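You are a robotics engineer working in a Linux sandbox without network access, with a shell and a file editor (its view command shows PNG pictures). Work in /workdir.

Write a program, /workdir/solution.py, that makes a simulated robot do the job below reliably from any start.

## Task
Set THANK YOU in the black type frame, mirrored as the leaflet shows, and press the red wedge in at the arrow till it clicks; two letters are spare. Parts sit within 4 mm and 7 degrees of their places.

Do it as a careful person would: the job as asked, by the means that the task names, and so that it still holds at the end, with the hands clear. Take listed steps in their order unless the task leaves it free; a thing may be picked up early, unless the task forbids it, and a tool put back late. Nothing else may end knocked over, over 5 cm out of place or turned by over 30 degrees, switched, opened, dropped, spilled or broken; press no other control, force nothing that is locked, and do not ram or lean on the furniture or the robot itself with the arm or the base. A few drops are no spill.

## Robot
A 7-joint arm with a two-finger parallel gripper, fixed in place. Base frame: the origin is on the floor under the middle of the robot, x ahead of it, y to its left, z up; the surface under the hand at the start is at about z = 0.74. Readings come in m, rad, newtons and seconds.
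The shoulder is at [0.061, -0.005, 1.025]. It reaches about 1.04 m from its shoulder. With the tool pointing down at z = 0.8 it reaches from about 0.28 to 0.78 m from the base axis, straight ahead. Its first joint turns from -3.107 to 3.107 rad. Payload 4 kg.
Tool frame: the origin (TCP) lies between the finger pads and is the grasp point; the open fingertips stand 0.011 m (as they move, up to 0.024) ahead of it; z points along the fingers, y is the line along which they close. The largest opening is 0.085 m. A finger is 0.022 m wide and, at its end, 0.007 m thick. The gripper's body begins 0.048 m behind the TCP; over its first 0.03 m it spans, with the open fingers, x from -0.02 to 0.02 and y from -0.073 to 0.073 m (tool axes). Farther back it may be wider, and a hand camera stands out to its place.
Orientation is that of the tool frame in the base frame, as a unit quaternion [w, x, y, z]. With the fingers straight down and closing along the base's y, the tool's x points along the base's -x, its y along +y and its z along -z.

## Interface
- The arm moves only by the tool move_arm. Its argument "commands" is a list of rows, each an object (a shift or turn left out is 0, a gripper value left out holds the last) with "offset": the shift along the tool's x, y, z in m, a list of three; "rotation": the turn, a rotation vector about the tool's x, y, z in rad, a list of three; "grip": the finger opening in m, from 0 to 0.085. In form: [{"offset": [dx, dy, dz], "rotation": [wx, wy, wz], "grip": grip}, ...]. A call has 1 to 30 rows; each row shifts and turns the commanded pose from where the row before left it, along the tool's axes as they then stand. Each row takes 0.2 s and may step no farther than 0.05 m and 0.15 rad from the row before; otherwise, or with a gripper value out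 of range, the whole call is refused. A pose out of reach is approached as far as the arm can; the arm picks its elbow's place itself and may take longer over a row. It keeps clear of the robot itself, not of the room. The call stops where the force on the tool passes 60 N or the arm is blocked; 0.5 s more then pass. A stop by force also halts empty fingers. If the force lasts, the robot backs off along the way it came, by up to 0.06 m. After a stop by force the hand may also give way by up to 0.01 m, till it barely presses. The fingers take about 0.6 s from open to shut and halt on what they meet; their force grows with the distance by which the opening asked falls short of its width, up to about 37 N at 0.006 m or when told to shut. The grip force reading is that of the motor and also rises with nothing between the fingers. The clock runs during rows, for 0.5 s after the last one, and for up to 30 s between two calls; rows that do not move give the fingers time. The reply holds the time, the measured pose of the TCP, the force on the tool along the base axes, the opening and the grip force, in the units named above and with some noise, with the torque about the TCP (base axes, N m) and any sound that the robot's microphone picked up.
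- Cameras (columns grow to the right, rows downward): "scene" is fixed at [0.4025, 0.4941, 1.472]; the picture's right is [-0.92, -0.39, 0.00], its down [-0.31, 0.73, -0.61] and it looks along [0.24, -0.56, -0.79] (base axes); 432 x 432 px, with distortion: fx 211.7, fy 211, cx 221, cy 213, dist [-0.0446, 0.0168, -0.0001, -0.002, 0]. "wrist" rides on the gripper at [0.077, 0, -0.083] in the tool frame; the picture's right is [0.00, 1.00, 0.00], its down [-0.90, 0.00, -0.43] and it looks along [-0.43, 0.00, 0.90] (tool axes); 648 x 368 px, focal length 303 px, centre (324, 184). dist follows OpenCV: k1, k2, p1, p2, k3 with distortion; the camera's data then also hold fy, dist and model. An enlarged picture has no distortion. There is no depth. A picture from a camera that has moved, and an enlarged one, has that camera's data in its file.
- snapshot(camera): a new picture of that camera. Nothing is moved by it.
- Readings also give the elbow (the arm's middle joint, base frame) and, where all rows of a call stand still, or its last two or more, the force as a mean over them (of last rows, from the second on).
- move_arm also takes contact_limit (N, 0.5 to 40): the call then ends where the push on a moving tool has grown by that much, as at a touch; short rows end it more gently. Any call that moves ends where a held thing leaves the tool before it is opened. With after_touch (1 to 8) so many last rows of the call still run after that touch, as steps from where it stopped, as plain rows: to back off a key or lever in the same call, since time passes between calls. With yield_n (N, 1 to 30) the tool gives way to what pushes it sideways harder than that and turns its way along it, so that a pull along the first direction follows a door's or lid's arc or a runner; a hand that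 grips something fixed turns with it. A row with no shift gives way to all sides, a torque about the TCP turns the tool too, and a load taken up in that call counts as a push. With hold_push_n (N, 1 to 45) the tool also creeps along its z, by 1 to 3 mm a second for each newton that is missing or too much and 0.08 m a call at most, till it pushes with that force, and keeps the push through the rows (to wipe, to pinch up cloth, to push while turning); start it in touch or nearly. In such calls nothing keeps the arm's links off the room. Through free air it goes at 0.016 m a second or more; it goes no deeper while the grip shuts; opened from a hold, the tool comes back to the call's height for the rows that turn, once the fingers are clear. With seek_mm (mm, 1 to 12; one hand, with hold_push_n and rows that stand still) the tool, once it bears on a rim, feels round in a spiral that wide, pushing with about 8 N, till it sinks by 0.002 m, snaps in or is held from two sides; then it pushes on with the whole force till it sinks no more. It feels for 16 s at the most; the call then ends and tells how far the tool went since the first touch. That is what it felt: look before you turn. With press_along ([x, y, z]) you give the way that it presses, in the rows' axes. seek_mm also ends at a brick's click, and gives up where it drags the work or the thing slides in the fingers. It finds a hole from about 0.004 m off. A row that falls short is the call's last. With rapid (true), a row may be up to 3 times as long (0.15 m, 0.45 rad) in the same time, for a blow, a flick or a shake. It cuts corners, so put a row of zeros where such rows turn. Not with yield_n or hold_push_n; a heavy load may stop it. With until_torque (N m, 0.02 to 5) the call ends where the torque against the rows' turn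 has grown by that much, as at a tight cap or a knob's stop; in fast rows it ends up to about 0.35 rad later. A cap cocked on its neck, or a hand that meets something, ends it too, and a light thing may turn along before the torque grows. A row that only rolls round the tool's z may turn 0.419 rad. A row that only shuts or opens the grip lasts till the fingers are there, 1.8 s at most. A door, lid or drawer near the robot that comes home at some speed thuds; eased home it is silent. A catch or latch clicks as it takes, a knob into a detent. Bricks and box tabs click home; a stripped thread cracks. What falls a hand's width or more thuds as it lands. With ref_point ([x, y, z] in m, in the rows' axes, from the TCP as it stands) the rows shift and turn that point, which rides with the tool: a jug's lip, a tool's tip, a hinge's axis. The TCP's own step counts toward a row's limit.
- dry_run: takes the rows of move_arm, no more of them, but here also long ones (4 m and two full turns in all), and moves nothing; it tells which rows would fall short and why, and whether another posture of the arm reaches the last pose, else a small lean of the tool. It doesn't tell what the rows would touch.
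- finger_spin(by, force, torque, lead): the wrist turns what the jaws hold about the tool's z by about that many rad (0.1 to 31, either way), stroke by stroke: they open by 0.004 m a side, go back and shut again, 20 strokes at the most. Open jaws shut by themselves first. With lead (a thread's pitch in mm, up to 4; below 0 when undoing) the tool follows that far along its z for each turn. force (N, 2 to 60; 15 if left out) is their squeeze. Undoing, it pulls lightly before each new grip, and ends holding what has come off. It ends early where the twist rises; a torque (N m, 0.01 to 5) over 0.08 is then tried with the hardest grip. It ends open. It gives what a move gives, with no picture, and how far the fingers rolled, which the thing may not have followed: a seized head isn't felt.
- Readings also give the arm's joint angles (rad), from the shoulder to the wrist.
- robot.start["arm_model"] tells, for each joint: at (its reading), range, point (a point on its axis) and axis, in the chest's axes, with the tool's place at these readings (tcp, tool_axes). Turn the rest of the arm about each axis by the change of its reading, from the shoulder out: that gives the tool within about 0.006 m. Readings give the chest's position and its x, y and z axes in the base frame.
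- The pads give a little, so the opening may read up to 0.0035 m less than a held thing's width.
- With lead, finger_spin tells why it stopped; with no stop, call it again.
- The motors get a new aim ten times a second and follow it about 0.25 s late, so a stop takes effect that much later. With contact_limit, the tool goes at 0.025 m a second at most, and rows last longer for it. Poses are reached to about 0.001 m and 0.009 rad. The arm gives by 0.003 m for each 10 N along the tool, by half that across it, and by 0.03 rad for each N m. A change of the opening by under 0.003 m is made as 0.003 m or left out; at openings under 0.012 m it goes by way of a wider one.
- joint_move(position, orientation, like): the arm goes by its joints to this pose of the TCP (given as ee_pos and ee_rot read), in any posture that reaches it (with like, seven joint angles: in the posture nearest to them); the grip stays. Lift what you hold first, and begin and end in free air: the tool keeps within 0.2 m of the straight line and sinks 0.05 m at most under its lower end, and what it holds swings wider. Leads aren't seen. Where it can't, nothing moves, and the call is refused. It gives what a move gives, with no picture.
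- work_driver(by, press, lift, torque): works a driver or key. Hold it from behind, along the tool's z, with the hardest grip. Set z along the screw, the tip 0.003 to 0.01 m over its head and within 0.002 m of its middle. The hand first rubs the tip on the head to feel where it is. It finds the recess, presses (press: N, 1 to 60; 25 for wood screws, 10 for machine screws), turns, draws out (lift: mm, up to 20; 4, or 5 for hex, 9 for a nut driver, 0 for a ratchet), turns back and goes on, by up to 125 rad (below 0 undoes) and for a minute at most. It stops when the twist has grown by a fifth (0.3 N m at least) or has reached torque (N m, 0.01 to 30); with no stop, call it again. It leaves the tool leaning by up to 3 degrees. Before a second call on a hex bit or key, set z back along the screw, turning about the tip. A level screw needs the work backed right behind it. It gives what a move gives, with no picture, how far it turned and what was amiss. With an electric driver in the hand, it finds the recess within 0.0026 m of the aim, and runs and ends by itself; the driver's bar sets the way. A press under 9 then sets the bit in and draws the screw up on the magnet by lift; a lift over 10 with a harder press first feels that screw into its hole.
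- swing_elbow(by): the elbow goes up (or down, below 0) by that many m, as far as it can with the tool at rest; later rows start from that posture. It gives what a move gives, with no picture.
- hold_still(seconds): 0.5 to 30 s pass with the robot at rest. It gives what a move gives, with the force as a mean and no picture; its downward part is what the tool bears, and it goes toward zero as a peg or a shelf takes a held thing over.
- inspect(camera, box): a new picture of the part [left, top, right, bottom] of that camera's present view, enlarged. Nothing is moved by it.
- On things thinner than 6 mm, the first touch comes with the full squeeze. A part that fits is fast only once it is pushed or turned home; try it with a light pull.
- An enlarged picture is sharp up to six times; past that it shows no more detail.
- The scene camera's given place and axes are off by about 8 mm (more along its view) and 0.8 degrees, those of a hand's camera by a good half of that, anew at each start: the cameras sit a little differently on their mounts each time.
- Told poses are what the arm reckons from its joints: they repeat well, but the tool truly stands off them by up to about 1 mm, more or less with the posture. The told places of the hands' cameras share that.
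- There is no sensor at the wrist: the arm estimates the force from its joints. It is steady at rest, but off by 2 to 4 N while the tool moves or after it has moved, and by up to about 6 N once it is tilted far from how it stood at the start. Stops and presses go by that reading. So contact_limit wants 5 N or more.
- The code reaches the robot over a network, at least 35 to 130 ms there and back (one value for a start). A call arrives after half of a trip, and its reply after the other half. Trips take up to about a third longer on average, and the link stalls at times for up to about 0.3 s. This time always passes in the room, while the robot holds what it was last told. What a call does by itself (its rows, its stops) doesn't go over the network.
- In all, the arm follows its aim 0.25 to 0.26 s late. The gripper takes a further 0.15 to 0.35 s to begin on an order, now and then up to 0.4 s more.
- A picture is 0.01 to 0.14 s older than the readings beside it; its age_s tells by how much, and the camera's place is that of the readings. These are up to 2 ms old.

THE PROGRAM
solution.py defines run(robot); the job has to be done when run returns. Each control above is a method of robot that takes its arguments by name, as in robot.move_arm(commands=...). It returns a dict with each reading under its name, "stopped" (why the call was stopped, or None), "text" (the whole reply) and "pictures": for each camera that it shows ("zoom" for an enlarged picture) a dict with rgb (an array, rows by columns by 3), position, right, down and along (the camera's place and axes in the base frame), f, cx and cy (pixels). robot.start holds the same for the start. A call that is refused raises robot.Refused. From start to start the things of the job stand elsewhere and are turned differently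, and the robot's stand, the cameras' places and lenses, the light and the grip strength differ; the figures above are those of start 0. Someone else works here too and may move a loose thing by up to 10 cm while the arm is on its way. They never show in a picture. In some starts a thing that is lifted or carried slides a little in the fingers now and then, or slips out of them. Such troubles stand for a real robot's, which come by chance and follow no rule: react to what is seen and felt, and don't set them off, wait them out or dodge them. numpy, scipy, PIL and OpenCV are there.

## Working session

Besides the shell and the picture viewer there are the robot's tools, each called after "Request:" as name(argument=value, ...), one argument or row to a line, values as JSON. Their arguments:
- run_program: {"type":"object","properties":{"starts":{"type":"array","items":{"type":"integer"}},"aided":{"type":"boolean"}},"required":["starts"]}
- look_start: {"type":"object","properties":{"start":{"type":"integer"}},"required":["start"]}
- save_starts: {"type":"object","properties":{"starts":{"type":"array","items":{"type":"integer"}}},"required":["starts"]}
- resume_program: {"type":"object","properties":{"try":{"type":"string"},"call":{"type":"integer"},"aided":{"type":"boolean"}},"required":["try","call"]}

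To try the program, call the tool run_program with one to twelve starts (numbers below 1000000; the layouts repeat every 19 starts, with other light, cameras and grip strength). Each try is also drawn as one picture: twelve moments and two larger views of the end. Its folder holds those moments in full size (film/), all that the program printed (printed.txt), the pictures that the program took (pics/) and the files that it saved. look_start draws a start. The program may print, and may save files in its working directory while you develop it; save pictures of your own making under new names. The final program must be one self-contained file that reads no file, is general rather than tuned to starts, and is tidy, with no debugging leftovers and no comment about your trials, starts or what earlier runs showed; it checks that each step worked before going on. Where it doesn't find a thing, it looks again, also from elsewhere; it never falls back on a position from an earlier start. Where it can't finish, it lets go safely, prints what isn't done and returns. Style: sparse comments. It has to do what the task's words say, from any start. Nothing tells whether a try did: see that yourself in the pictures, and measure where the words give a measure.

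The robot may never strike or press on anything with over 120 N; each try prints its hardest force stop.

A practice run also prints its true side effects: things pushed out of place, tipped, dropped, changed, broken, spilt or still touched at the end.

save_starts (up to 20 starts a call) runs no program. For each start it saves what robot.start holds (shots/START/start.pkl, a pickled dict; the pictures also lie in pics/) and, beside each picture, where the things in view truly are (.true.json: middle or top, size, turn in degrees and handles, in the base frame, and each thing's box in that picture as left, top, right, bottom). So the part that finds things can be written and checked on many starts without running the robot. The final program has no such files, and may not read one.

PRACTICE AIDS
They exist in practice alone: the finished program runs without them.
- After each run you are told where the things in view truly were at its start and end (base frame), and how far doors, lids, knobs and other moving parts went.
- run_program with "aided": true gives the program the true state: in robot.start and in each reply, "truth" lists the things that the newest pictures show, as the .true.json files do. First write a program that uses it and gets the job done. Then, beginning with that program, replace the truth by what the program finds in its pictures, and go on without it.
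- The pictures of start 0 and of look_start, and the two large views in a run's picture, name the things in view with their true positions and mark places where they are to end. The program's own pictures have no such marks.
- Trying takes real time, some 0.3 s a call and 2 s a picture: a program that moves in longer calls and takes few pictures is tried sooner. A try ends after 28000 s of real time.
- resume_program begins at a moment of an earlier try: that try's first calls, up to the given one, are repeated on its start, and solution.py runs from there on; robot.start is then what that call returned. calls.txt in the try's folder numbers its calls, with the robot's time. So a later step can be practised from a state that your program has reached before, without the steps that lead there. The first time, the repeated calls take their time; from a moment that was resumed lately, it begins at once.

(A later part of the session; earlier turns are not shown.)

```bash
cd /workdir && sed -n 880,1320p solution.py
```

```text
    def aimed(self, target, distance, R):
        return pose(R, target - R @ (self.lens[:3, 3] + self.lens[:3, 2] * distance))

    def face(self, target, distance, direction=-EZ):
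        """Takes the camera to where it sees the target as nearly along direction as the arm can."""
        arm, options = self.arm, []
        for yaw, tilt, d in itertools.product(np.arange(-8, 9) * 0.3, np.arange(-3, 8) * 0.15,
                                              (distance, distance + 0.05)):
            T = self.aimed(target, d, hand(heading(target) + yaw, tilt))
            off = np.arccos(np.clip((T @ self.lens)[:3, 2] @ unit(direction), -1, 1))
            turning = abs(hand_angles(T) - hand_angles(arm.aim)).sum()
            options.append((off + 0.05 * turning + 4 * (d - distance), T))
        obstacles = self.things() + [box(self.mat, (-1, 1), (-1, 1), (-0.2, 0.029))]
        for _, T in sorted(options, key=lambda option: option[0]):
            if (arm.strain(T) < 0.75 and clearance(hand_solid(T, 0.085), obstacles) > 0.012
                    and not hidden((T @ self.lens)[:3, 3], target[None], self.leaflet)[0]):
                return self.travel(T, grip=None if self.load else 0.085)
        raise Trouble("no place to look from")

    def find_frame(self):
        places = [(0.58, y) for y in (0, -0.22, 0.22)] + [(0.5, y) for y in (0.35, 0, -0.35)]
        for x, y in places if self.frame is None else [self.frame[:2, 3]] + places:
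            target = np.array([x, y, self.level])
            self.face(target, 0.32)
            view = self.view()
            view.balance = self.balance = white_balance(view.rgb)
            guess = spot_frame(view, plane(pose(p=target + (PLATE + WALL) * EZ), (0.24, 0.36), 2 * MM))
            if guess is not None:
                return guess, view
        raise Trouble("the frame is not to be seen")

    def feel_height(self, point):
        """Touches the surface at a point with the shut fingertips."""
        arm = self.arm
        T = pose(hand(hand_angles(arm.aim)[0]), point + tip_length(0) * EZ)
        self.travel(shifted(T, 0.04 * EZ), grip=0)
        if arm.move(shifted(T, -0.02 * EZ), step=0.005, contact_limit=7):
            raise Trouble("the fingertips meet nothing")
        arm.go(shifted(arm.aim, -2.5 * MM * EZ), pause=1)
        z = arm.at[2, 3] - tip_length(0) + 0.5 * MM       # the fingers give this much
        arm.go(shifted(T, 0.04 * EZ))
        return z

    def calibrate(self):
        guess, _ = self.find_frame()
        guess[2, 3] = self.feel_height(guess[:3, 3])
        bearing, shots = heading(guess[:3, 3]), []
        for yaw, tilt, distance, aside in ((-1.57, 0, 0.2, 0), (-1.57, 0.7, 0.21, 0), (0, 0.1, 0.25, 0.11),
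                                           (0, 0.1, 0.25, -0.11), (1.57, 0.7, 0.21, 0), (1.57, 0, 0.2, 0)):
            self.travel(self.aimed(guess[:3, 3] + aside * EY, distance, hand(bearing + yaw, tilt)), grip=0.085)
            shots.append(self.snap())
        views = [self.develop(*shot) for shot in shots]
        lens, frame, _ = min((calibrate(views, T) for T in round_about(guess, 2)), key=lambda result: result[2])
        for view in views:
            view.camera = view.tool @ lens
            seen, found = fit([view], "frame", frame, give=LEVEL)
            if found < 0.7 or apart(seen, frame)[0] > 4 * MM:
                raise Trouble("the views of the frame disagree")
        self.lens, self.frame = lens, frame
        self.mat = pose(self.mat[:3, :3], frame[:3, 3] - PLATE * EZ)
        self.leaflet = [leaflet_solid(self.mat @ pose(p=(0, MAT[1] + 0.01, -2 * MAT[2])), 0.3)]

    def map_bench(self, views):
        """Measures the mat and the foot of the leaflet behind it."""
        grid = plane(self.mat, (0.6, 0.35))
        green = np.any([(v.tones(grid)[0] < -0.35) & v.covers(grid) for v in views], axis=0)
        pixels = max(blobs(green, grid, 7, 1000), key=lambda blob: blob[0].sum())[0]
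        middle, (w, h), angle = cv2.minAreaRect(grid[pixels][:, :2].astype(np.float32))
        yaw = np.radians(angle) + (np.pi / 2 if h > w else 0)
        self.mat = pose(turn((yaw % np.pi - np.pi) * EZ), (*middle, self.level))
        best_mark = 0.3
        for y, yaw in itertools.product(np.arange(5, 50, 1.5) * MM, np.arange(-4, 5) * 0.008):
            foot = self.mat @ pose(turn(yaw * EZ), (0, MAT[1] + y, -2 * MAT[2]))
            strips = [carry(foot, [[(x, *across) for x in np.arange(-150, 151) * 2 * MM]]) for across in
                      ((-2.5 * MM, 0), 3 * MM * np.array([np.sin(LEAN), np.cos(LEAN)]))]
            before, margin = (paper_share(views, strip[0]) for strip in strips)
            marks = np.convolve(margin - before, np.ones(int(LEAFLET / MM)), "same") * MM / LEAFLET
            if marks.max() > best_mark:
                best_mark = marks.max()
                self.leaflet = [leaflet_solid(foot @ pose(p=(marks.argmax() - 150) * 2 * MM * EX), LEAFLET + 0.008)]

    def survey(self, attempt):
        direction = [-EZ, EX / 2 - EZ, EY / 2 - EZ, -EY / 2 - EZ][attempt % 4]
        views, shift = [], 0.05 * (attempt % 2)
        for x, y in ((-0.3, 0.08), (0, 0.08), (0.3, 0.08), (0.3, -0.15), (0, -0.15), (-0.3, -0.15)):
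            self.face(carry(self.mat, (x * (1 + 4 * shift), y - shift, 0)), 0.3, direction)
            views.append(self.view())
        if attempt == 0:
            self.map_bench(views)
        self.suspects, self.dismissed = [], []
        for view in views:
            self.observe(view)

    def rested(self, views, part, blockers):
        """The same part, set flat on what is under it if the pictures agree with that."""
        R = levelled(part.T, top_side(part.T))
        z = self.ground(part.centre) + rise(part.kind, R)
        grounds = {self.ground(point) for point in corners(Box(part.T, half_size(part.kind) + 2 * MM))}
        if part.kind == "bar" and len(grounds) == 1 and clearance(part.solid, blockers) > 4 * MM:
            flat = best(judge(views, "bar", pose(R, view.lift(part.centre, z)), blockers, give=FLAT) for view in views)
            return flat if flat.score > 0.65 * part.score else part
        if abs(z - part.centre[2]) > (0.012 if len(views) == 1 else 0.004):
            return part
        flat = judge(views, part.kind, pose(R, views[-1].lift(part.centre, z)), blockers, reaches=(2, 1.2, 1),
                     give=FLAT)
        tilt = apart(pose(R), pose(part.T[:3, :3]))[1]
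        agrees = flat.score > 0.8 * part.score if len(views) == 1 else tilt < 0.04
        return flat if agrees else part

    def observe(self, view):
        """Brings the list of loose parts up to date with one picture."""
        for part in [part for part in self.parts if part.slot is None]:
            others = self.things(part)
            in_sight = view.sees(corners(part.solid[0]), others)[CORNERS @ part.T[2, :3] > 0].all()
            if in_sight and not still_there(view, part, others):
                self.parts.remove(part)
        self.suspects = [s for s in self.suspects if not view.sees(s[1][None], self.things())[0]]
        grid = plane(self.mat, (0.53, 0.32))
        red, blue, bright = view.tones(grid)

        def unexplained():
            known = [Box(T, half + 2.5 * MM) for part in self.parts for T, half in part.solid]
            return view.covers(grid, known + self.leaflet + self.arrow())

        for pixels, middle, yaw, length in list(blobs((red > 0.13) & unexplained(), grid, 3, 50)):
            ground, blockers = self.ground(view.lift(middle, self.level + 0.015)), self.things()
            if np.median(red[pixels]) > 0.55 and pixels.sum() > 450:
                part = read_shape([view], "wedge", middle, [yaw], ground, blockers)
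            elif length > 0.11:
                part = read_shape([view], "bar", middle, [yaw], ground, blockers)
            elif length < 0.045:
                part = read_glyph(view, middle, ground, blockers)
            else:
                continue
            whole = view.sees(corners(part.solid[0])).mean() > 0.7
            taken = any(np.linalg.norm(other.centre - part.centre) < 0.012 for other in self.parts)
            if part.score > GOOD and whole and not taken:
                self.parts.append(self.rested([view], part, blockers))
        free = unexplained() & view.covers(grid, [Box(T, half + 3 * MM) for T, half in frame_solid(self.frame)[1:]])
        border = (abs(carry(inv(self.mat), grid)[..., :2]) - MAT[:2]).max(-1)
        table = free & (border > 0.008)
        warmth, odd = red - 1.55 * blue, np.zeros_like(table)
        for _ in range(2):
            contrast = (warmth - local_mean(warmth, table & ~odd) + 0.3 * (local_mean(bright, table & ~odd) - bright))
            odd = table & (contrast > 0.09)
        odd |= free & (border < -0.003) & (red > -0.3) & ((blue < -0.15) | (red > 0.13))
        for pixels, middle, _, length in blobs(odd, grid, 11, 200):
            point = view.lift(middle, self.ground(middle) + 0.012)
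            if length < 0.16:
                self.suspect(point, np.median(contrast[pixels]) if table[pixels].mean() > 0.5 else 1)

    def suspect(self, point, mark):
        """Notes a place that is worth a closer look."""
        if all(np.linalg.norm(point - other) > 0.03 for other in [s[1] for s in self.suspects] + self.dismissed):
            self.suspects = sorted(self.suspects + [(mark, point)], key=lambda suspect: suspect[0])

    def check_ink(self, views):
        """Where letters that are set do not show, a block may have fallen on top of them."""
        points = []
        for view, part in itertools.product(views, [part for part in self.set_parts() if part.kind in GLYPHS]):
            grid = plane(part.T @ pose(p=(BLOCK[2] + RELIEF) * EZ), (0.011, 0.014), MM / 2)
            bare = (FACES[part.kind] > 0.9) & (ink(view, grid) < 0.05) & view.covers(grid, self.things(part))
            bare = cv2.erode(bare.astype(np.uint8), np.ones((5, 5))) > 0
            points += [view.lift(point, self.frame[2, 3] + 0.033) for point in grid[bare]]
        if len(points) > 20:
            self.suspect((np.min(points, axis=0) + np.max(points, axis=0)) / 2, 1)

    def arrow(self):
        return [box(self.frame, (-0.013, 0.013), (-0.071, -0.051), (WALL - MM, WALL))]

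    def nearest(self, point, within):
        near = [part for part in self.parts if part.slot is None and np.linalg.norm(part.centre - point) < within]
        return min(near, key=lambda part: np.linalg.norm(part.centre - point), default=None)

    def has_room(self, part):
        return clearance(part.solid[:1], self.things(part) + self.furniture()) > -5 * MM

    def look_round(self, point):
        self.face(point, 0.3)
        self.observe(self.view())

    def examine(self, point, expected=None):
        """A close look at what lies at a point. Gives the part there, if any, and the views of it."""
        zoom = 2.2 if expected and expected.kind in GLYPHS else 1.5
        self.face(point, 0.21)
        views = [self.view(point, zoom)]
        self.parts = [part for part in self.parts if part is not expected]
        self.observe(views[0])
        seen = self.nearest(point, 0.025)
        if seen and seen.kind in GLYPHS and seen.score > 0.6:
            return seen, views
        tries = [part for part in (seen, expected) if part]
        self.parts += [expected] if expected else []
        along = unit(tries[0].T[:3, 0] * (1, 1, 0) + 1e-3 * EX) if tries else EX
        for side in (1, -1):
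            self.face(point, 0.2, side * along + np.cross(EZ, along) / 4 - 1.3 * EZ)
            views.append(self.view(point, zoom))
        self.parts = [part for part in self.parts if part not in tries]
        blockers, ground = self.things(), self.ground(point)
        tries = [polish(views, p, blockers) for p in tries]
        searches = [(point, ground, ("block", "bar", "wedge"))]
        if self.over_frame(point) and point[2] > ground + 0.028:
            searches[:0] = [(point + 0.01 * way, ground + 0.021, ("block",)) for way in (0, EX, -EX, EY, -EY)]
        for search in searches:
            if not any(p.score > 0.55 and self.has_room(p) for p in tries):
                tries += readings(views, *search, blockers)
        part = max(tries, key=lambda p: p.score * self.has_room(p))
        if part.kind not in GLYPHS:
            part = right_way_up(views, part, blockers)
        if part.kind == "block" and part.score > GOOD and self.has_room(part):
            part = self.inked_side(views, part, blockers)
        if part.score < GOOD or not self.has_room(part):
            self.dismissed.append(point)
            return None, views
        part = self.rested(views, part, blockers)
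        self.parts.append(part)
        return part, views

    def inked_side(self, views, part, blockers):
        """Turns a blank block's pose so that its z points to the side with the letter."""
        choices = []
        for T in (part.T, part.T @ pose(turn(np.pi * EX))):
            face = T @ pose(p=(BLOCK[2] + RELIEF / 2) * EZ)
            seen_from = list(views)
            if abs(T[2, 2]) < 0.6:
                self.face(face[:3, 3], 0.2, -T[:3, 2] - 0.8 * EZ)
                seen_from.append(self.view(face[:3, 3], 2.2))
            square, view = max(((unit(v.eye - face[:3, 3]) @ T[:3, 2], v) for v in seen_from), key=lambda s: s[0])
            choices.append((ink(view, plane(face, (0.008, 0.011))).mean() if square > 0.25 else 0.15, T))
        part = Part("block", max(choices, key=lambda choice: choice[0])[1], part.score)
        if part.T[2, 2] < 0.6:
            return part
        letter = best(judge(views, kind, part.T @ pose(turn(angle * EZ)), blockers, reaches=(2, 1.2, 1))
                      for kind in GLYPHS for angle in np.arange(4) * np.pi / 2)
        return letter if letter.score > 0.5 or part.T[2, 2] > 0.97 else part

    def find(self, kind):
        """A loose part of this kind, or a block whose letter does not show, seen from close by."""
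        surveys = 0
        for _ in range(40):
            known = self.loose(kind) or (self.loose("block") if kind in GLYPHS else [])
            if known:
                expected = min(known[::-1], key=lambda part: (not self.over_frame(part.centre),
                                                             self.arm.strain(pose(hand(0), part.centre))))
                part, views = self.examine(expected.centre, expected)
                if part is not None and (part.kind == kind or part.kind == "block" and kind in GLYPHS):
                    return part, views
                if not self.loose(kind):
                    self.look_round(expected.centre)
            elif self.suspects:
                self.examine(self.suspects.pop()[1])
            elif surveys < 4:
                surveys += 1
                self.survey(surveys)
            else:
                break
        raise GivingUp(f"{kind} is not to be found")

    def fit_frame(self, views, start, **options):
        """Fits the frame by those edges that lie well away from the much stronger ones of the type."""
        held = solid(self.load[0], views[-1].tool @ self.load[1]) if self.load else []
        blockers = [Box(T, half + 3 * MM) for part in self.parts for T, half in part.solid] + held
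        return fit(views, "frame", start, blockers, **options)

    def anchor(self, view):
        """Takes the arm's error out of a view's place by the frame that it shows."""
        fits = [self.fit_frame([view], shifted(self.frame, up * MM * EZ), reaches=(reach, 1.5, 1.2, 1), give=LEVEL)
                for up, reach in itertools.product((0, -2, 2), (3, 1.5))]
        seen, found = max(fits, key=lambda f: f[1] - apart(f[0], self.frame)[0] / 0.05)
        if found > 0.6:
            view.camera = self.frame @ inv(seen) @ view.camera

    def track_frame(self, views):
        """Follows the frame, which is loose on the mat; tells how far it has moved."""
        frame, found = self.fit_frame(views, self.frame, give=FLAT)
        if found < 0.8:
            grid = plane(pose(p=self.frame[:3, 3] + WALL * EZ), (0.16, 0.16), 2 * MM)
            starts = [spot_frame(view, grid) for view in views] + round_about(self.frame, 1)
            moved = max((self.fit_frame(views, T, give=FLAT) for T in starts if T is not None), key=lambda f: f[1])
            if moved[1] > found + 0.08:
                frame, found = moved
        if found < 0.5 and self.fit_frame(views[-1:], frame, give=LEVEL)[1] < 0.5:
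            guess, view = self.find_frame()
            frame, found = fit([view], "frame", guess, reaches=(6, 4, 3, 2, 1.2), give=FLAT)
        change, distance = frame @ inv(self.frame), apart(frame, self.frame)[0]
        for part in self.parts:
            if part.slot is not None:
                part.T = change @ part.T
        self.frame = frame
        return distance


# ---------------------------------------------------------------- taking, turning over and putting down

PAD = 11 * MM       # half the width of a finger
DEPTH = {"bar": 6.5 * MM, "wedge": 8 * MM}
Grasp = namedtuple("Grasp", "cost T width opening up top")
Shove = namedtuple("Shove", "cost start end shift by_top")


def turns_needed(kind, top):
    """Quarter turns that a part with this side up still needs; a bar is too long to roll directly."""
    if kind == "bar":
        return int(abs(top) @ (1, 2, 0))
    return int(1 - top[2])


def grip_spots(kind):
    return (0, 0.02, -0.02, 0.04, -0.04) if kind == "bar" else (0,)


class Handler(Bench):
    def __init__(self, robot):
        super().__init__(robot)
        self.setbacks = 0       # steps that have failed in a row
        self.dice = np.random.default_rng(0)

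    @property
    def stuck(self):
        return self.setbacks % 4 == 3

    def ranked(self, options):
        """The best first; the more often a step has failed, the more the order is shuffled."""
        return sorted(options, key=lambda option: option.cost + 0.3 * max(0, self.setbacks - 1) * self.dice.random())

    def grasps(self, part, purpose, along=0.0):
        """Free and reachable grasps, the best first: to 'set' in the frame, 'turn' over or 'move'."""
        R, half, found = part.T[:3, :3], half_size(part.kind), []
        (middle, extent), obstacles = envelope(part.kind), self.things(part) + self.furniture()
        tilts = {"set": [0], "turn": [-0.65, -0.785, 0.785, 0.92], "move": np.arange(-6, 7) * 0.15}[purpose]
        for axis, sign, tilt in itertools.product(range(3), (1, -1), tilts):
            if half[axis] > 0.035 or abs(R[2, axis]) > 0.72:
                continue
            top = top_side(R * (np.arange(3) != axis))
            y, up = sign * R[:, axis], R @ top
            x = np.cross(up, y)
            axes, height = np.c_[x, y, -up] @ turn(tilt * EY), half @ abs(top)
            tip, new_top = top * max(2.5 * MM + PAD * abs(np.sin(tilt)) - height, -3 * MM), top
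            if purpose == "set":
                if axis != 1 or turns_needed(part.kind, top):
                    continue
                tip = top * (height - DEPTH.get(part.kind, 6.5 * MM))
            elif purpose == "turn":
                new_top = (-np.sign(tilt) * x @ R).round()
                if turns_needed(part.kind, new_top) >= turns_needed(part.kind, top):
                    continue
                tip = tip + new_top * max(2.5 * MM + PAD * np.cos(tilt) - half @ abs(new_top), -3 * MM)
            width, tip = 2 * extent[axis], tip + middle * (axis == 2)
            for raised, spare in itertools.product(np.arange(0, 16, 1.5) * MM, (11 * MM, 5 * MM)):
                T = pose(axes, carry(part.T, tip + along * EX) + raised * up - tip_length(width) * axes[:, 2])
                hover = self.above(T, hand_solid(T, width) + part.solid, up)
                hover = self.above(hover, hand_solid(hover, width), up, part)
                strain = max(self.arm.strain(T), self.arm.strain(hover))
                if strain > 1 or tip @ top + raised - PAD * abs(np.sin(tilt)) > height - 2.4 * MM:
                    break
                fingers = finger_solid(T, width)[:4] + finger_solid(T, width + spare)[:4]
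                if clearance(fingers, obstacles) < 1.2 * MM:
                    continue
                swept = [b for t in (0, 0.25, 0.6, 1) for b in hand_solid(T + t * (hover - T), width + spare)]
                room = clearance(fingers + swept, obstacles)
                if room > 1.2 * MM and clearance(swept, self.leaflet) > 5 * MM:
                    cost = (strain ** 2 + 0.5 * abs(tilt) * (purpose == "move") + raised / 0.01 + 0.3 * (spare < 0.01)
                            + 0.04 * abs(hand_angles(T) - hand_angles(self.arm.aim)).sum() - 60 * min(room, 0.005))
                    found.append(Grasp(cost, shifted(T, -up * MM * (raised > 0)), width, width + spare, up, new_top))
                    break
        return self.ranked(found)

    def next_grasps(self, part):
        return self.grasps(part, "turn" if turns_needed(part.kind, top_side(part.T)) else "set")

    def free_place(self, kind, held, top, gap, near, but=None):
        """Where on the mat to put a held part down, with that side up and ready for its next step."""
        obstacles = self.things(but) + [Box(pose(p=s[1]), np.full(3, 0.02)) for s in self.suspects if s[0] == 1]
        base = levelled(np.eye(3), top) if top[2] > -1 else turn(np.pi * EX)
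        options = []
        for x, y, yaw in itertools.product(np.arange(-11, 12) * 0.03, np.arange(-5, 4) * 0.025,
                                           np.arange(12) * np.pi / 6):
            T = self.mat @ pose(turn(yaw * EZ) @ base, (x, y, rise(kind, base)))
            reach, lean = abs(np.linalg.norm(T[:2, 3]) - 0.56), abs((T @ inv(held))[:2, 2] @ unit(T[:2, 3]))
            options.append((3 * reach + np.linalg.norm(T[:3, 3] - near) + 0.15 * lean, T))
        options.sort(key=lambda option: option[0])
        for room, ease in ((0.025, 0.5), (0.012, 0.9)):
            for _, T in options:
                boxes, tool = solid(kind, T), T @ inv(held)
                if ((abs(carry(inv(self.mat), corners(boxes[0]))[:, :2]) < MAT[:2] - 0.012).all()
                        and self.arm.strain(tool) < ease and clearance(boxes, obstacles) > room
                        and clearance(hand_solid(tool, gap), obstacles) > room / 3
                        and clearance(hand_solid(tool, gap)[2:], self.furniture()) > 3 * MM):
                    after, kept = Part(kind, T), self.parts
                    self.parts = [part for part in kept if part is not but]
                    ready = any(self.arm.strain(g.T) < ease and g.opening - g.width > 0.01
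                                for g in self.next_grasps(after))
                    self.parts = kept
                    if ready:
                        return T
        return None

    def holding(self, width):
        return abs(self.arm.gap - width) < 3.6 * MM and self.arm.reply["grasp_force"] > 6

    def take(self, part, views, grasp):
        arm = self.arm
        hover = self.above(grasp.T, hand_solid(grasp.T, grasp.width), grasp.up, part)
        self.travel(hover, grip=grasp.opening)
        view, blockers = self.view(part.centre, 1.4 if part.kind == "bar" else 2.5), self.things(part)
        both = views + [view]
        now = self.rested(both, judge(both, part.kind, part.T, blockers, reaches=(3, 2, 1.2, 1)), blockers)
        agreed = still_there(view, now, blockers, reaches=(1,))
        if not agreed:
            now = judge([view], apparent([view], part), part.T, blockers, give=FLAT)
        if not (agreed or now.score > 0.55) or apart(now.T, part.T)[0] > 0.006:
            raise Trouble(f"{part.kind} is no longer where it was")
        T = now.T @ inv(part.T) @ grasp.T
        part.T = now.T
        arm.settle(shifted(T, grasp.up * 0.016))
        arm.go(T, step=0.005, contact_limit=8)
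        if apart(arm.at, T)[0] > 2 * MM:
            raise Trouble(f"the fingers do not get down round {part.kind}")
        arm.grip(max(0, grasp.width - 0.01))
        if not self.holding(grasp.width):
            raise Trouble(f"the fingers missed {part.kind}")
        held = inv(arm.at) @ part.T
        rolled = part.kind == "bar" and (arm.gap - BAR[1:].sum()) * (grasp.width - BAR[1:].sum()) < 0
        held = held @ pose(turn(rolled * np.pi / 2 * EX))
        k = abs(held[1, :3]).argmax()
        R = Rotation.align_vectors([EY * np.sign(held[1, k])], [held[:3, k]])[0].as_matrix() @ held[:3, :3]
        self.load = part.kind, pose(R, held[:3, 3] * (1, 0, 1) - EY * (R[1] @ envelope(part.kind)[0]))
        self.parts.remove(part)
        arm.go(self.clear(arm.aim), step=0.015)
        if rolled:
            raise Trouble("the bar lay on another side than it seemed to")

    def check_load(self):
        """Measures how the part sits in the fingers."""
        kind, held = self.load
        if not self.holding(2 * envelope(kind)[1] @ abs(held[1, :3])):
            raise Trouble(f"{kind} has slipped out")
        view = self.view(carry(self.arm.at, held[:3, 3]), {"bar": 1, "wedge": 2}.get(kind, 3.2))
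        options = dict(give=PINCHED, axes=view.tool[:3, :3])
        T, found = fit([view], kind, view.tool @ held, reaches=(2, 1.2, 1), **options)
        if found < 0.7:
```

```bash
cd /workdir && sed -n 1320,1743p solution.py
```

```text
        if found < 0.7:
            starts = [view.tool @ nudged(held, np.array([x * MM, 0, z * MM, 0, pitch, 0]))
                      for x, z, pitch in itertools.product((-4, 0, 4), (0, 4), (-0.3, 0, 0.3))]
            slid = max((fit([view], kind, start, **options) for start in starts), key=lambda f: f[1])
            if slid[1] > found + 0.08:
                T, found = slid
        if found < 0.35:
            raise Trouble(f"{kind} is not to be seen in the fingers")
        seen, sight = inv(view.tool) @ T, unit(held[:3, 3] - self.lens[:3, 3])
        off, angle = apart(seen, held)
        if np.linalg.norm(np.cross(sight, (seen - held)[:3, 3])) > 1.2 * MM or off > 3 * MM or angle > 0.035:
            self.load = kind, seen

    def let_go(self, spare):
        """Opens, rises clear and gives the part, noted where it was left."""
        arm, (kind, held) = self.arm, self.load
        part = Part(kind, arm.at @ held)
        arm.grip(arm.gap + spare)
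        self.load = None
        self.parts.append(part)
        arm.go(self.above(arm.aim, self.moving_solid(arm.aim), over=part), step=0.015, pause=1)
        return part

    def put_down(self, place):
        arm = self.arm
        self.travel(self.clear(place @ inv(self.load[1])))
        self.check_load()
        T = place @ inv(self.load[1])
        arm.settle(shifted(T, 0.03 * EZ))
        arm.move(shifted(T, -0.3 * MM * EZ), step=0.005, contact_limit=7)
        if arm.at[2, 3] > T[2, 3] + 4 * MM or not self.holding(arm.gap):
            raise Trouble(f"{self.load[0]} does not get down to the mat")
        return self.let_go(0.01)

    def relocate(self, part, views):
        """One step towards a part that stands upright and in the open; tells whether there was a way."""
        for along, purpose in itertools.product(grip_spots(part.kind), ("turn", "move")):
            for grasp in self.grasps(part, purpose, along)[:4]:
                place = self.free_place(part.kind, inv(grasp.T) @ part.T, grasp.top, grasp.width + 0.01,
                                        part.centre, part)
                if place is not None:
                    self.take(part, views, grasp)
                    self.put_down(place)
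                    return True
        return False

    def shoves(self, part):
        """Ways to slide a part with the shut fingertips, from behind or by its top; the best first."""
        obstacles, points, found = self.things(part), corners(part.solid[0]), []
        ways = [s * unit(axis * (1, 1, 0)) for axis in part.T[:3, :3].T if abs(axis[2]) < 0.75 for s in (1, -1)]
        for way, distance in itertools.product(ways, (0.003, 0.006, 0.012, 0.025, 0.05)):
            track = [solid(part.kind, shifted(part.T, way * distance * t + 2 * MM * EZ))[0] for t in (0.3, 0.6, 1)]
            if clearance(track, obstacles) < -1.5 * MM or self.ground(track[-1].T[:3, 3]) < self.ground(part.centre):
                continue
            ahead, options = (points - part.centre) @ way, []
            gain = distance + min(clearance(track[-1:], obstacles), 0.02)
            touches = [(ahead.min() - 0.017, points[ahead < 0, 2].max(), dip) for dip in (9, 6, 2.3)]
            if abs(part.T[2, :3]).max() > 0.99:
                flat = Part(part.kind, pose(levelled(part.T, top_side(part.T)), part.centre))
                touches += [(along * MM, flat.top, 0) for along in (0, 5, -5)]
            for (along, top, dip), aside, quarter in itertools.product(touches, (0, 7, -7), range(4)):
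                tip = part.centre * (1, 1, 0) + way * along + np.cross(EZ, way) * aside * MM + (top - dip * MM) * EZ
                start = pose(hand(heading(way) + quarter * np.pi / 2), tip + tip_length(0) * EZ)
                end = shifted(start, way * (distance + (0.008 if dip else 0.001)))
                swept = [b for t in (0, 0.3, 0.6, 1) for b in hand_solid(start + t * (end - start), 0)]
                strain = max(self.arm.strain(start), self.arm.strain(end))
                if strain < 1 and clearance(swept, obstacles + self.furniture()) > 1.5 * MM:
                    cost = strain + abs(aside) / 10 - dip / 6 - 40 * gain
                    options.append(Shove(cost, start, end, way * distance, dip == 0))
            found += self.ranked(options)[:1]
        return self.ranked(found)

    def frees(self, part, shove):
        """Whether the part could be taken after this shove."""
        kept, part.T = part.T, shifted(part.T, shove.shift)
        free = any(self.grasps(part, "move", along) for along in grip_spots(part.kind))
        part.T = kept
        return free

    def slide(self, part, shove):
        self.travel(self.above(shove.start, hand_solid(shove.start, 0), over=part), grip=0)
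        press, limit = (2.5 * MM * EZ, 20) if shove.by_top else (0, 8)
        self.arm.go(shifted(shove.start, -press), shifted(shove.end, -press), step=0.004, contact_limit=limit)
        part.T = shifted(part.T, shove.shift)
        eased = shifted(shove.end, (EZ if shove.by_top else -unit(shove.shift)) * 5 * MM)
        self.arm.go(eased, self.above(eased, hand_solid(eased, 0), over=part), step=0.015)

    def clear_away(self, part):
        part, views = self.examine(part.centre, part)
        return part is None or self.relocate(part, views)

    def prepare(self, part, views):
        """Turns or moves a part that cannot be set as it lies; if it is hemmed in, makes room first."""
        if not self.stuck and self.relocate(part, views):
            return
        gaps = {other: clearance(other.solid, part.solid) for other in self.parts
                if other is not part and other.kind not in SPARE}
        near = [other for other in sorted(gaps, key=gaps.get) if gaps[other] < 0.02]
        if any(self.clear_away(other) for other in near if other.slot is None):
            return
        shoves = self.shoves(part)
        freeing = next((shove for shove in shoves if self.frees(part, shove)), None)
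        if freeing is None and any(other.slot for other in near):
            newest = min(self.set_parts(), key=lambda other: (other.slot.y, -other.slot.x))
            if newest.kind in GLYPHS and self.clear_away(newest):
                return
        if not shoves:
            raise Trouble(f"{part.kind} cannot be taken where it lies")
        self.slide(part, freeing or shoves[0])

    def recover(self):
        """After a mishap: leaves the hand empty and clear of everything."""
        arm = self.arm
        arm.move(pause=2)
        squeezing = arm.reply["grasp_force"] > 6
        if self.load and squeezing and arm.gap > 0.008:
            kind, held = self.load
            with contextlib.suppress(Trouble):
                arm.go(self.clear(arm.aim), step=0.01)
                place = self.free_place(kind, held, top_side(arm.at @ held), arm.gap + 0.01, arm.at[:3, 3])
                if place is not None:
                    self.travel(self.clear(place @ inv(held)))
            height = min(corners(b)[:, 2].min() for b in self.moving_solid(arm.aim)) - self.ground(arm.at[:3, 3])
            arm.move(shifted(arm.aim, -(height + 3 * MM) * EZ), step=0.005, contact_limit=7)
            self.let_go(0.01)
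        elif squeezing and not self.load:
            arm.grip(arm.gap + 0.006)
        self.load = None
        arm.move(self.clear(arm.aim), step=0.01)


# ---------------------------------------------------------------- the job

RELEASE = 4.5 * MM      # how far the fingers open in the frame
Slot = namedtuple("Slot", "kind x y")


def slots():
    """The parts' places in the frame, in the leaflet's order."""
    y, out = INNER[1], []
    for row in ROWS:
        out += [Slot(kind, (i - 2) * 2 * BLOCK[0], y - BLOCK[1]) for i, kind in enumerate(row)]
        y -= 2 * BLOCK[1]
        out.append(Slot("bar", 0, y - BAR[1]))
        y -= 2 * BAR[1]
    return out + [Slot("wedge", 0, (y - INNER[1]) / 2)]


SLOTS = slots()


class Setter(Handler):
    def in_frame(self, part):
        return inv(self.frame) @ part.T

    def misfit(self, part, slot):
        """How far a part is from its place: the shift in the frame's axes, and the angle."""
        T = self.in_frame(part)
        turns = [np.eye(3)] + [turn(np.pi * EZ)] * (slot.kind in SAME_UPSIDE_DOWN)
        turns += [R @ turn(np.pi * EX) for R in turns if slot.kind == "bar"]
        return (T[:3, 3] - (slot.x, slot.y, half_size(slot.kind)[2]),
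                min(np.linalg.norm(rotvec(T[:3, :3] @ R)) for R in turns))

    def tool_for(self, x, y, z, pitch=0.0):
        """The tool pose that holds the load at x, y in the frame, z over its floor."""
        kind, held = self.load
        turns = [np.eye(3)] + [turn(np.pi * EZ)] * (kind in SAME_UPSIDE_DOWN)
        if kind == "bar" and held[2, 2] > 0:
            turns = [R @ turn(np.pi * EX) for R in turns]
        poses = [self.frame @ pose(turn(pitch * EY) @ R, (x, y, z + half_size(kind)[2])) @ inv(held) for R in turns]
        return min(poses, key=lambda T: abs(hand_angles(T)[0] - hand_angles(self.arm.aim)[0]))

    def hover(self, x, y):
        """Brings the load over the frame, and measures both again."""
        for _ in range(3):
            self.travel(self.tool_for(x, y, 0.035))
            self.check_load()
            if self.track_frame([self.view()]) < 3 * MM:
                break
        tool = self.tool_for(x, y, 0)
        tips = min(corners(b)[:, 2].min() for b in finger_solid(tool, self.arm.gap)[:2]) - self.frame[2, 3]
        if tool[2, 2] > -np.cos(0.25) or tips > 2 * half_size(self.load[0])[2] - 2.5 * MM:
            raise Trouble(f"{self.load[0]} has slid too far in the fingers")

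    def lowest(self, x, y):
        """How low the load can go at this place with room for the fingers to open."""
        obstacles = frame_solid(self.frame) + [b for p in self.set_parts() if p.slot.y > y + 5 * MM for b in p.solid]
        for z in np.arange(0, 10.5, 0.5) * MM:
            if clearance(finger_solid(self.tool_for(x, y, z), self.arm.gap), obstacles) > 0.8 * MM:
                return z
        raise Trouble(f"no room for the fingers beside {self.load[0]}")

    def lower(self, *goals):
        self.arm.go(*goals, step=0.003, contact_limit=8, pause=1)
        if self.arm.at[2, 3] - goals[-1][2, 3] > 4 * MM:
            raise Trouble(f"{self.load[0]} does not go down")

    def insert_block(self, slot):
        """Lowers a block beside its place, then slides it against its neighbour and the row's back."""
        row = [part for part in self.set_parts() if part.slot.y == slot.y]
        x, y = (2 * len(row) + 1) * BLOCK[0] - INNER[0], slot.y
        ends = [carry(inv(self.frame), corners(part.solid[0]))[:, 0].max() + BLOCK[0] for part in row]
        entry = max([x] + ends) + 4 * MM
        self.hover(entry, y - 3 * MM)
        z = self.lowest(x, y)
        over_wall = entry + BLOCK[0] > INNER[0] - 4 * MM
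        slide = WALL + 2.5 * MM if over_wall else z + 1.5 * MM
        self.arm.settle(self.tool_for(entry, y - 3 * MM, 0.027))
        self.lower(self.tool_for(entry, y - 3 * MM, slide))
        self.arm.go(self.tool_for(x - 1.3 * MM, y - 3 * MM, slide), step=0.003)
        if over_wall:
            self.lower(self.tool_for(x - 0.5 * MM, y - 3 * MM, z + 1.5 * MM))
        self.lower(self.tool_for(x - 0.5 * MM, y + 0.7 * MM, z + 1.5 * MM), self.tool_for(x, y, z))
        self.let_go(RELEASE)

    def insert_bar(self, slot):
        """Dips one end in and slides it against the side, so that the other end clears."""
        y, pitch = max(slot.y - 0.02, BAR[1] + 3.5 * MM - INNER[1]), -0.07
        self.hover(4 * MM, y)
        z = self.lowest(0, y)
        self.arm.settle(self.tool_for(4 * MM, y, 0.03, pitch))
        self.lower(self.tool_for(4 * MM, y, WALL - MM, pitch))
        self.arm.go(self.tool_for(-3 * MM, y, WALL - MM, pitch), step=0.002)
        self.lower(self.tool_for(-3 * MM, y, max(z, 5 * MM), pitch / 2), self.tool_for(-MM, y, z))
        self.let_go(RELEASE)

    def insert_wedge(self, slot):
        self.hover(slot.x, slot.y)
        view, ways = self.view(), (self.load[1], self.load[1] @ pose(turn(np.pi * EX)))
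        marks = [fit([view], "wedge", view.tool @ held, give=PINCHED, axes=view.tool[:3, :3])[1] for held in ways]
        if marks[1] > marks[0] + 0.05:
            self.load = "wedge", ways[1]
            raise Trouble("the wedge is upside down")
        self.arm.settle(self.tool_for(slot.x, slot.y, 0.02))
        self.arm.move(self.tool_for(slot.x, slot.y, self.lowest(slot.x, slot.y)), step=0.003, contact_limit=8)
        self.let_go(RELEASE)

    def fingertips(self, x, y, z):
        """The tool pose with the shut fingertips at this point of the frame, their flats facing along y."""
        poses = [self.frame @ pose(hand(yaw), (x, y, z + tip_length(0))) for yaw in (0, np.pi)]
        return min(poses, key=lambda T: abs(hand_angles(T)[0] - hand_angles(self.arm.aim)[0]))

    def close_up(self, part):
        """Pushes a bar or a block against what is behind it."""
        arm, (kind, x, y), z = self.arm, part.slot, WALL + 1.3 * MM
        finger = 7 * MM if kind == "bar" else 13 * MM
        start = carry(inv(self.frame), corners(part.solid[0]))[:, 1].min() - finger - 3 * MM
        end = y - half_size(kind)[1] - finger
        self.travel(self.fingertips(x, start, 0.04), grip=0)
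        arm.settle(self.fingertips(x, start, 0.028))
        arm.go(self.fingertips(x, start, z), step=0.004, contact_limit=8)
        arm.go(self.fingertips(x, end + 2.5 * MM, z), step=0.002, pause=1)
        arm.go(self.fingertips(x, end - 2 * MM, z), self.fingertips(x, end - 2 * MM, 0.04), step=0.01)

    def press_wedge(self, part):
        """Presses on the wedge, harder if need be, until it clicks."""
        arm, (x, y, _) = self.arm, self.in_frame(part)[:3, 3]
        self.travel(self.fingertips(x, y, 0.045), grip=0)
        arm.settle(self.fingertips(x, y, 0.033))
        for depth in (0.013, 0.02):
            arm.move(self.fingertips(x, y, 2 * WEDGE[2] - depth), step=0.002, pause=2)
            if arm.clicked or arm.reply["stopped"]:
                break
        arm.go(self.fingertips(x, y, 0.045), step=0.01)

    def remeasure(self, views, part):
        """A part in the frame, sought where it was and at its place, flat on the floor or not."""
        others, R = self.things(part), levelled(part.T, top_side(part.T))
        kind, reaches = apparent(views, part), (3, 2, 1.2, 1)

        def merit(fitted):
            return fitted.score + min(0, clearance(fitted.solid[:1], others) + 1.5 * MM) / 0.015

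        flat = pose(R, (*part.centre[:2], self.frame[2, 3] + rise(kind, R)))
        starts = [(shifted(flat, self.frame[:3, 1] * d * MM), reaches) for d in (0, -2, 2)]
        if part.slot:
            home = pose(R, carry(self.frame, (part.slot.x, part.slot.y, rise(kind, R))))
            starts += [(home, reaches), (home, (1, 1))]
        else:
            starts += [(shifted(flat, self.frame[:3, 1] * d * MM), (1.2, 1, 1)) for d in (-2, -1, 0, 1, 2)]
        give = LEVEL if kind in GLYPHS else FLAT
        flat = max((judge(views, kind, T, others, reaches=r, give=give) for T, r in starts), key=merit)
        give = UNROLLED if kind == "bar" else FREE
        free = max((judge(views, kind, T, others, reaches=reaches, give=give, axes=T[:3, :3])
                    for T in (part.T, flat.T)), key=merit)
        now = free if merit(free) > merit(flat) + 0.1 and (flat.score < 0.4 or not part.slot) else flat
        part.T, part.score = now.T, now.score

    def measure(self, views):
        for part in self.parts[::-1]:
            if self.over_frame(part.centre):
                self.remeasure(views, part)
        self.parts = [part for part in self.parts if part.score > 0.3 or not self.over_frame(part.centre)]
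        for part in self.parts:
            part.slot = None
        for slot in SLOTS:
            slack = {"bar": (3, 24, 3), "wedge": (4, 3, 9)}.get(slot.kind, (11, 6, 3))
            fitting = [part for part in self.parts if self.seated(part, slot, np.array(slack) * MM, 0.2)]
            if not fitting:
                break
            fitting[0].slot = slot

    def seated(self, part, slot, slack=3.2 * MM, skew=0.1):
        shift, angle = self.misfit(part, slot)
        return part.kind == slot.kind and part.score > 0.3 and (abs(shift) < slack).all() and angle < skew

    def look_over(self, aside, ahead):
        """Measures what is in the frame from its left and from its right."""
        target, views = carry(self.frame, (0, 0, 0.015)), []
        for side in (-1, 1):
            self.face(target, 0.19, self.frame[:3, :3] @ (side * aside, ahead, -1))
            views.append(self.view(target, 1.2))
        self.track_frame(views)
        for view in views:
            self.anchor(view)
        self.measure(views)
        known = list(self.parts)
        self.observe(views[0])
        if known != self.parts:
            self.measure(views)
        self.check_ink(views)

    def review(self):
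        """Works out how many places hold their parts, and looks from elsewhere before it gives one up."""
        count, before = len(self.set_parts()), copy.deepcopy((self.frame, self.parts))
        self.look_over(0.4, 0.35)
        if len(self.set_parts()) < count:
            self.frame, self.parts = before
            self.look_over(0.45, 0.05)

    def fill(self, slot):
        """One go at a place; it may end with a part only turned over or brought nearer."""
        part, views = self.find(slot.kind)
        grasps = self.grasps(part, "set") if part.kind == slot.kind and not self.stuck else []
        if not grasps:
            return self.prepare(part, views)
        self.take(part, views, grasps[0])
        {"bar": self.insert_bar, "wedge": self.insert_wedge}.get(slot.kind, self.insert_block)(slot)

    def clear_out(self, stray):
        part, views = self.examine(stray.centre, stray)
        if part is not None:
            self.prepare(part, views)

    def step(self):
        """Does the next thing that the forme needs."""
        placed = sorted(self.set_parts(), key=lambda part: SLOTS.index(part.slot))
        last = placed[-1] if placed else None
        strays = [part for part in self.parts if not part.slot and self.over_frame(part.centre)]
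        unknown = [point for _, point in self.suspects if self.over_frame(point)]
        jutting = [p for p in placed if p.slot.y == last.slot.y and self.misfit(p, p.slot)[0][1] < -2 * MM]
        if last and last.kind == "wedge":
            self.press_wedge(last)
        elif unknown:
            self.suspects = [suspect for suspect in self.suspects if suspect[1] is not unknown[0]]
            self.dismissed.append(unknown[0])
            self.examine(unknown[0])
        elif len(strays) > 1 or strays and strays[0].kind != SLOTS[len(placed)].kind:
            self.clear_out(max(strays, key=lambda part: part.centre[2] + 0.1 * self.in_frame(part)[0, 3]))
        elif last and last.kind == "bar" and not self.seated(last, last.slot, (3 * MM, 1.3 * MM, 3 * MM), 0.025):
            self.close_up(last)
        elif jutting and not strays and self.setbacks % 4 == 1:
            self.close_up(jutting[0])
        else:
            self.fill(SLOTS[len(placed)])

    def done(self):
        placed = self.set_parts()
        return len(placed) == len(SLOTS) and self.arm.clicked and all(self.seated(p, p.slot) for p in placed)

    def get_bearings(self):
        for attempt in range(3):
            try:
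                self.calibrate()
                return self.survey(0)
            except Trouble as trouble:
                if attempt == 2:
                    raise GivingUp(str(trouble))
                self.recover()

    def set_all(self):
        self.get_bearings()
        goes, upset = [0] * (len(SLOTS) + 1), None
        while upset is not None or not self.done():
            count = len(SLOTS) if self.arm.clicked else len(self.set_parts())
            goes[count] += 1
            if goes[count] > (4 if count == len(SLOTS) else 36):
                raise GivingUp("no more headway")
            try:
                if upset is not None:
                    self.recover()
                    self.review()
                    self.dismissed = []
                    self.look_round(upset)
                    upset = None
                else:
                    if not self.arm.clicked:        # a locked forme is only looked at
                        self.step()
                    self.review()
                    self.setbacks = 0
            except (Trouble, self.robot.Refused) as trouble:
                self.setbacks += 1
                print(f"Trying again: {trouble}")
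                upset = np.r_[self.arm.at[:2, 3], self.level] if upset is None else upset

    def report(self):
        placed = {part.slot for part in self.set_parts() if self.seated(part, part.slot)}
        missing = [slot.kind for slot in SLOTS if slot not in placed]
        if missing:
            print("Not set:", ", ".join(missing))
        if not self.arm.clicked:
            print("The wedge has not clicked in.")


def run(robot):
    setter = Setter(robot)
    try:
        setter.set_all()
        print("THANK YOU is set and the wedge has clicked in.")
    except (GivingUp, robot.Refused) as reason:
        print(f"Stopping: {reason}")
        with contextlib.suppress(Trouble, robot.Refused):
            setter.recover()
        setter.report()
```

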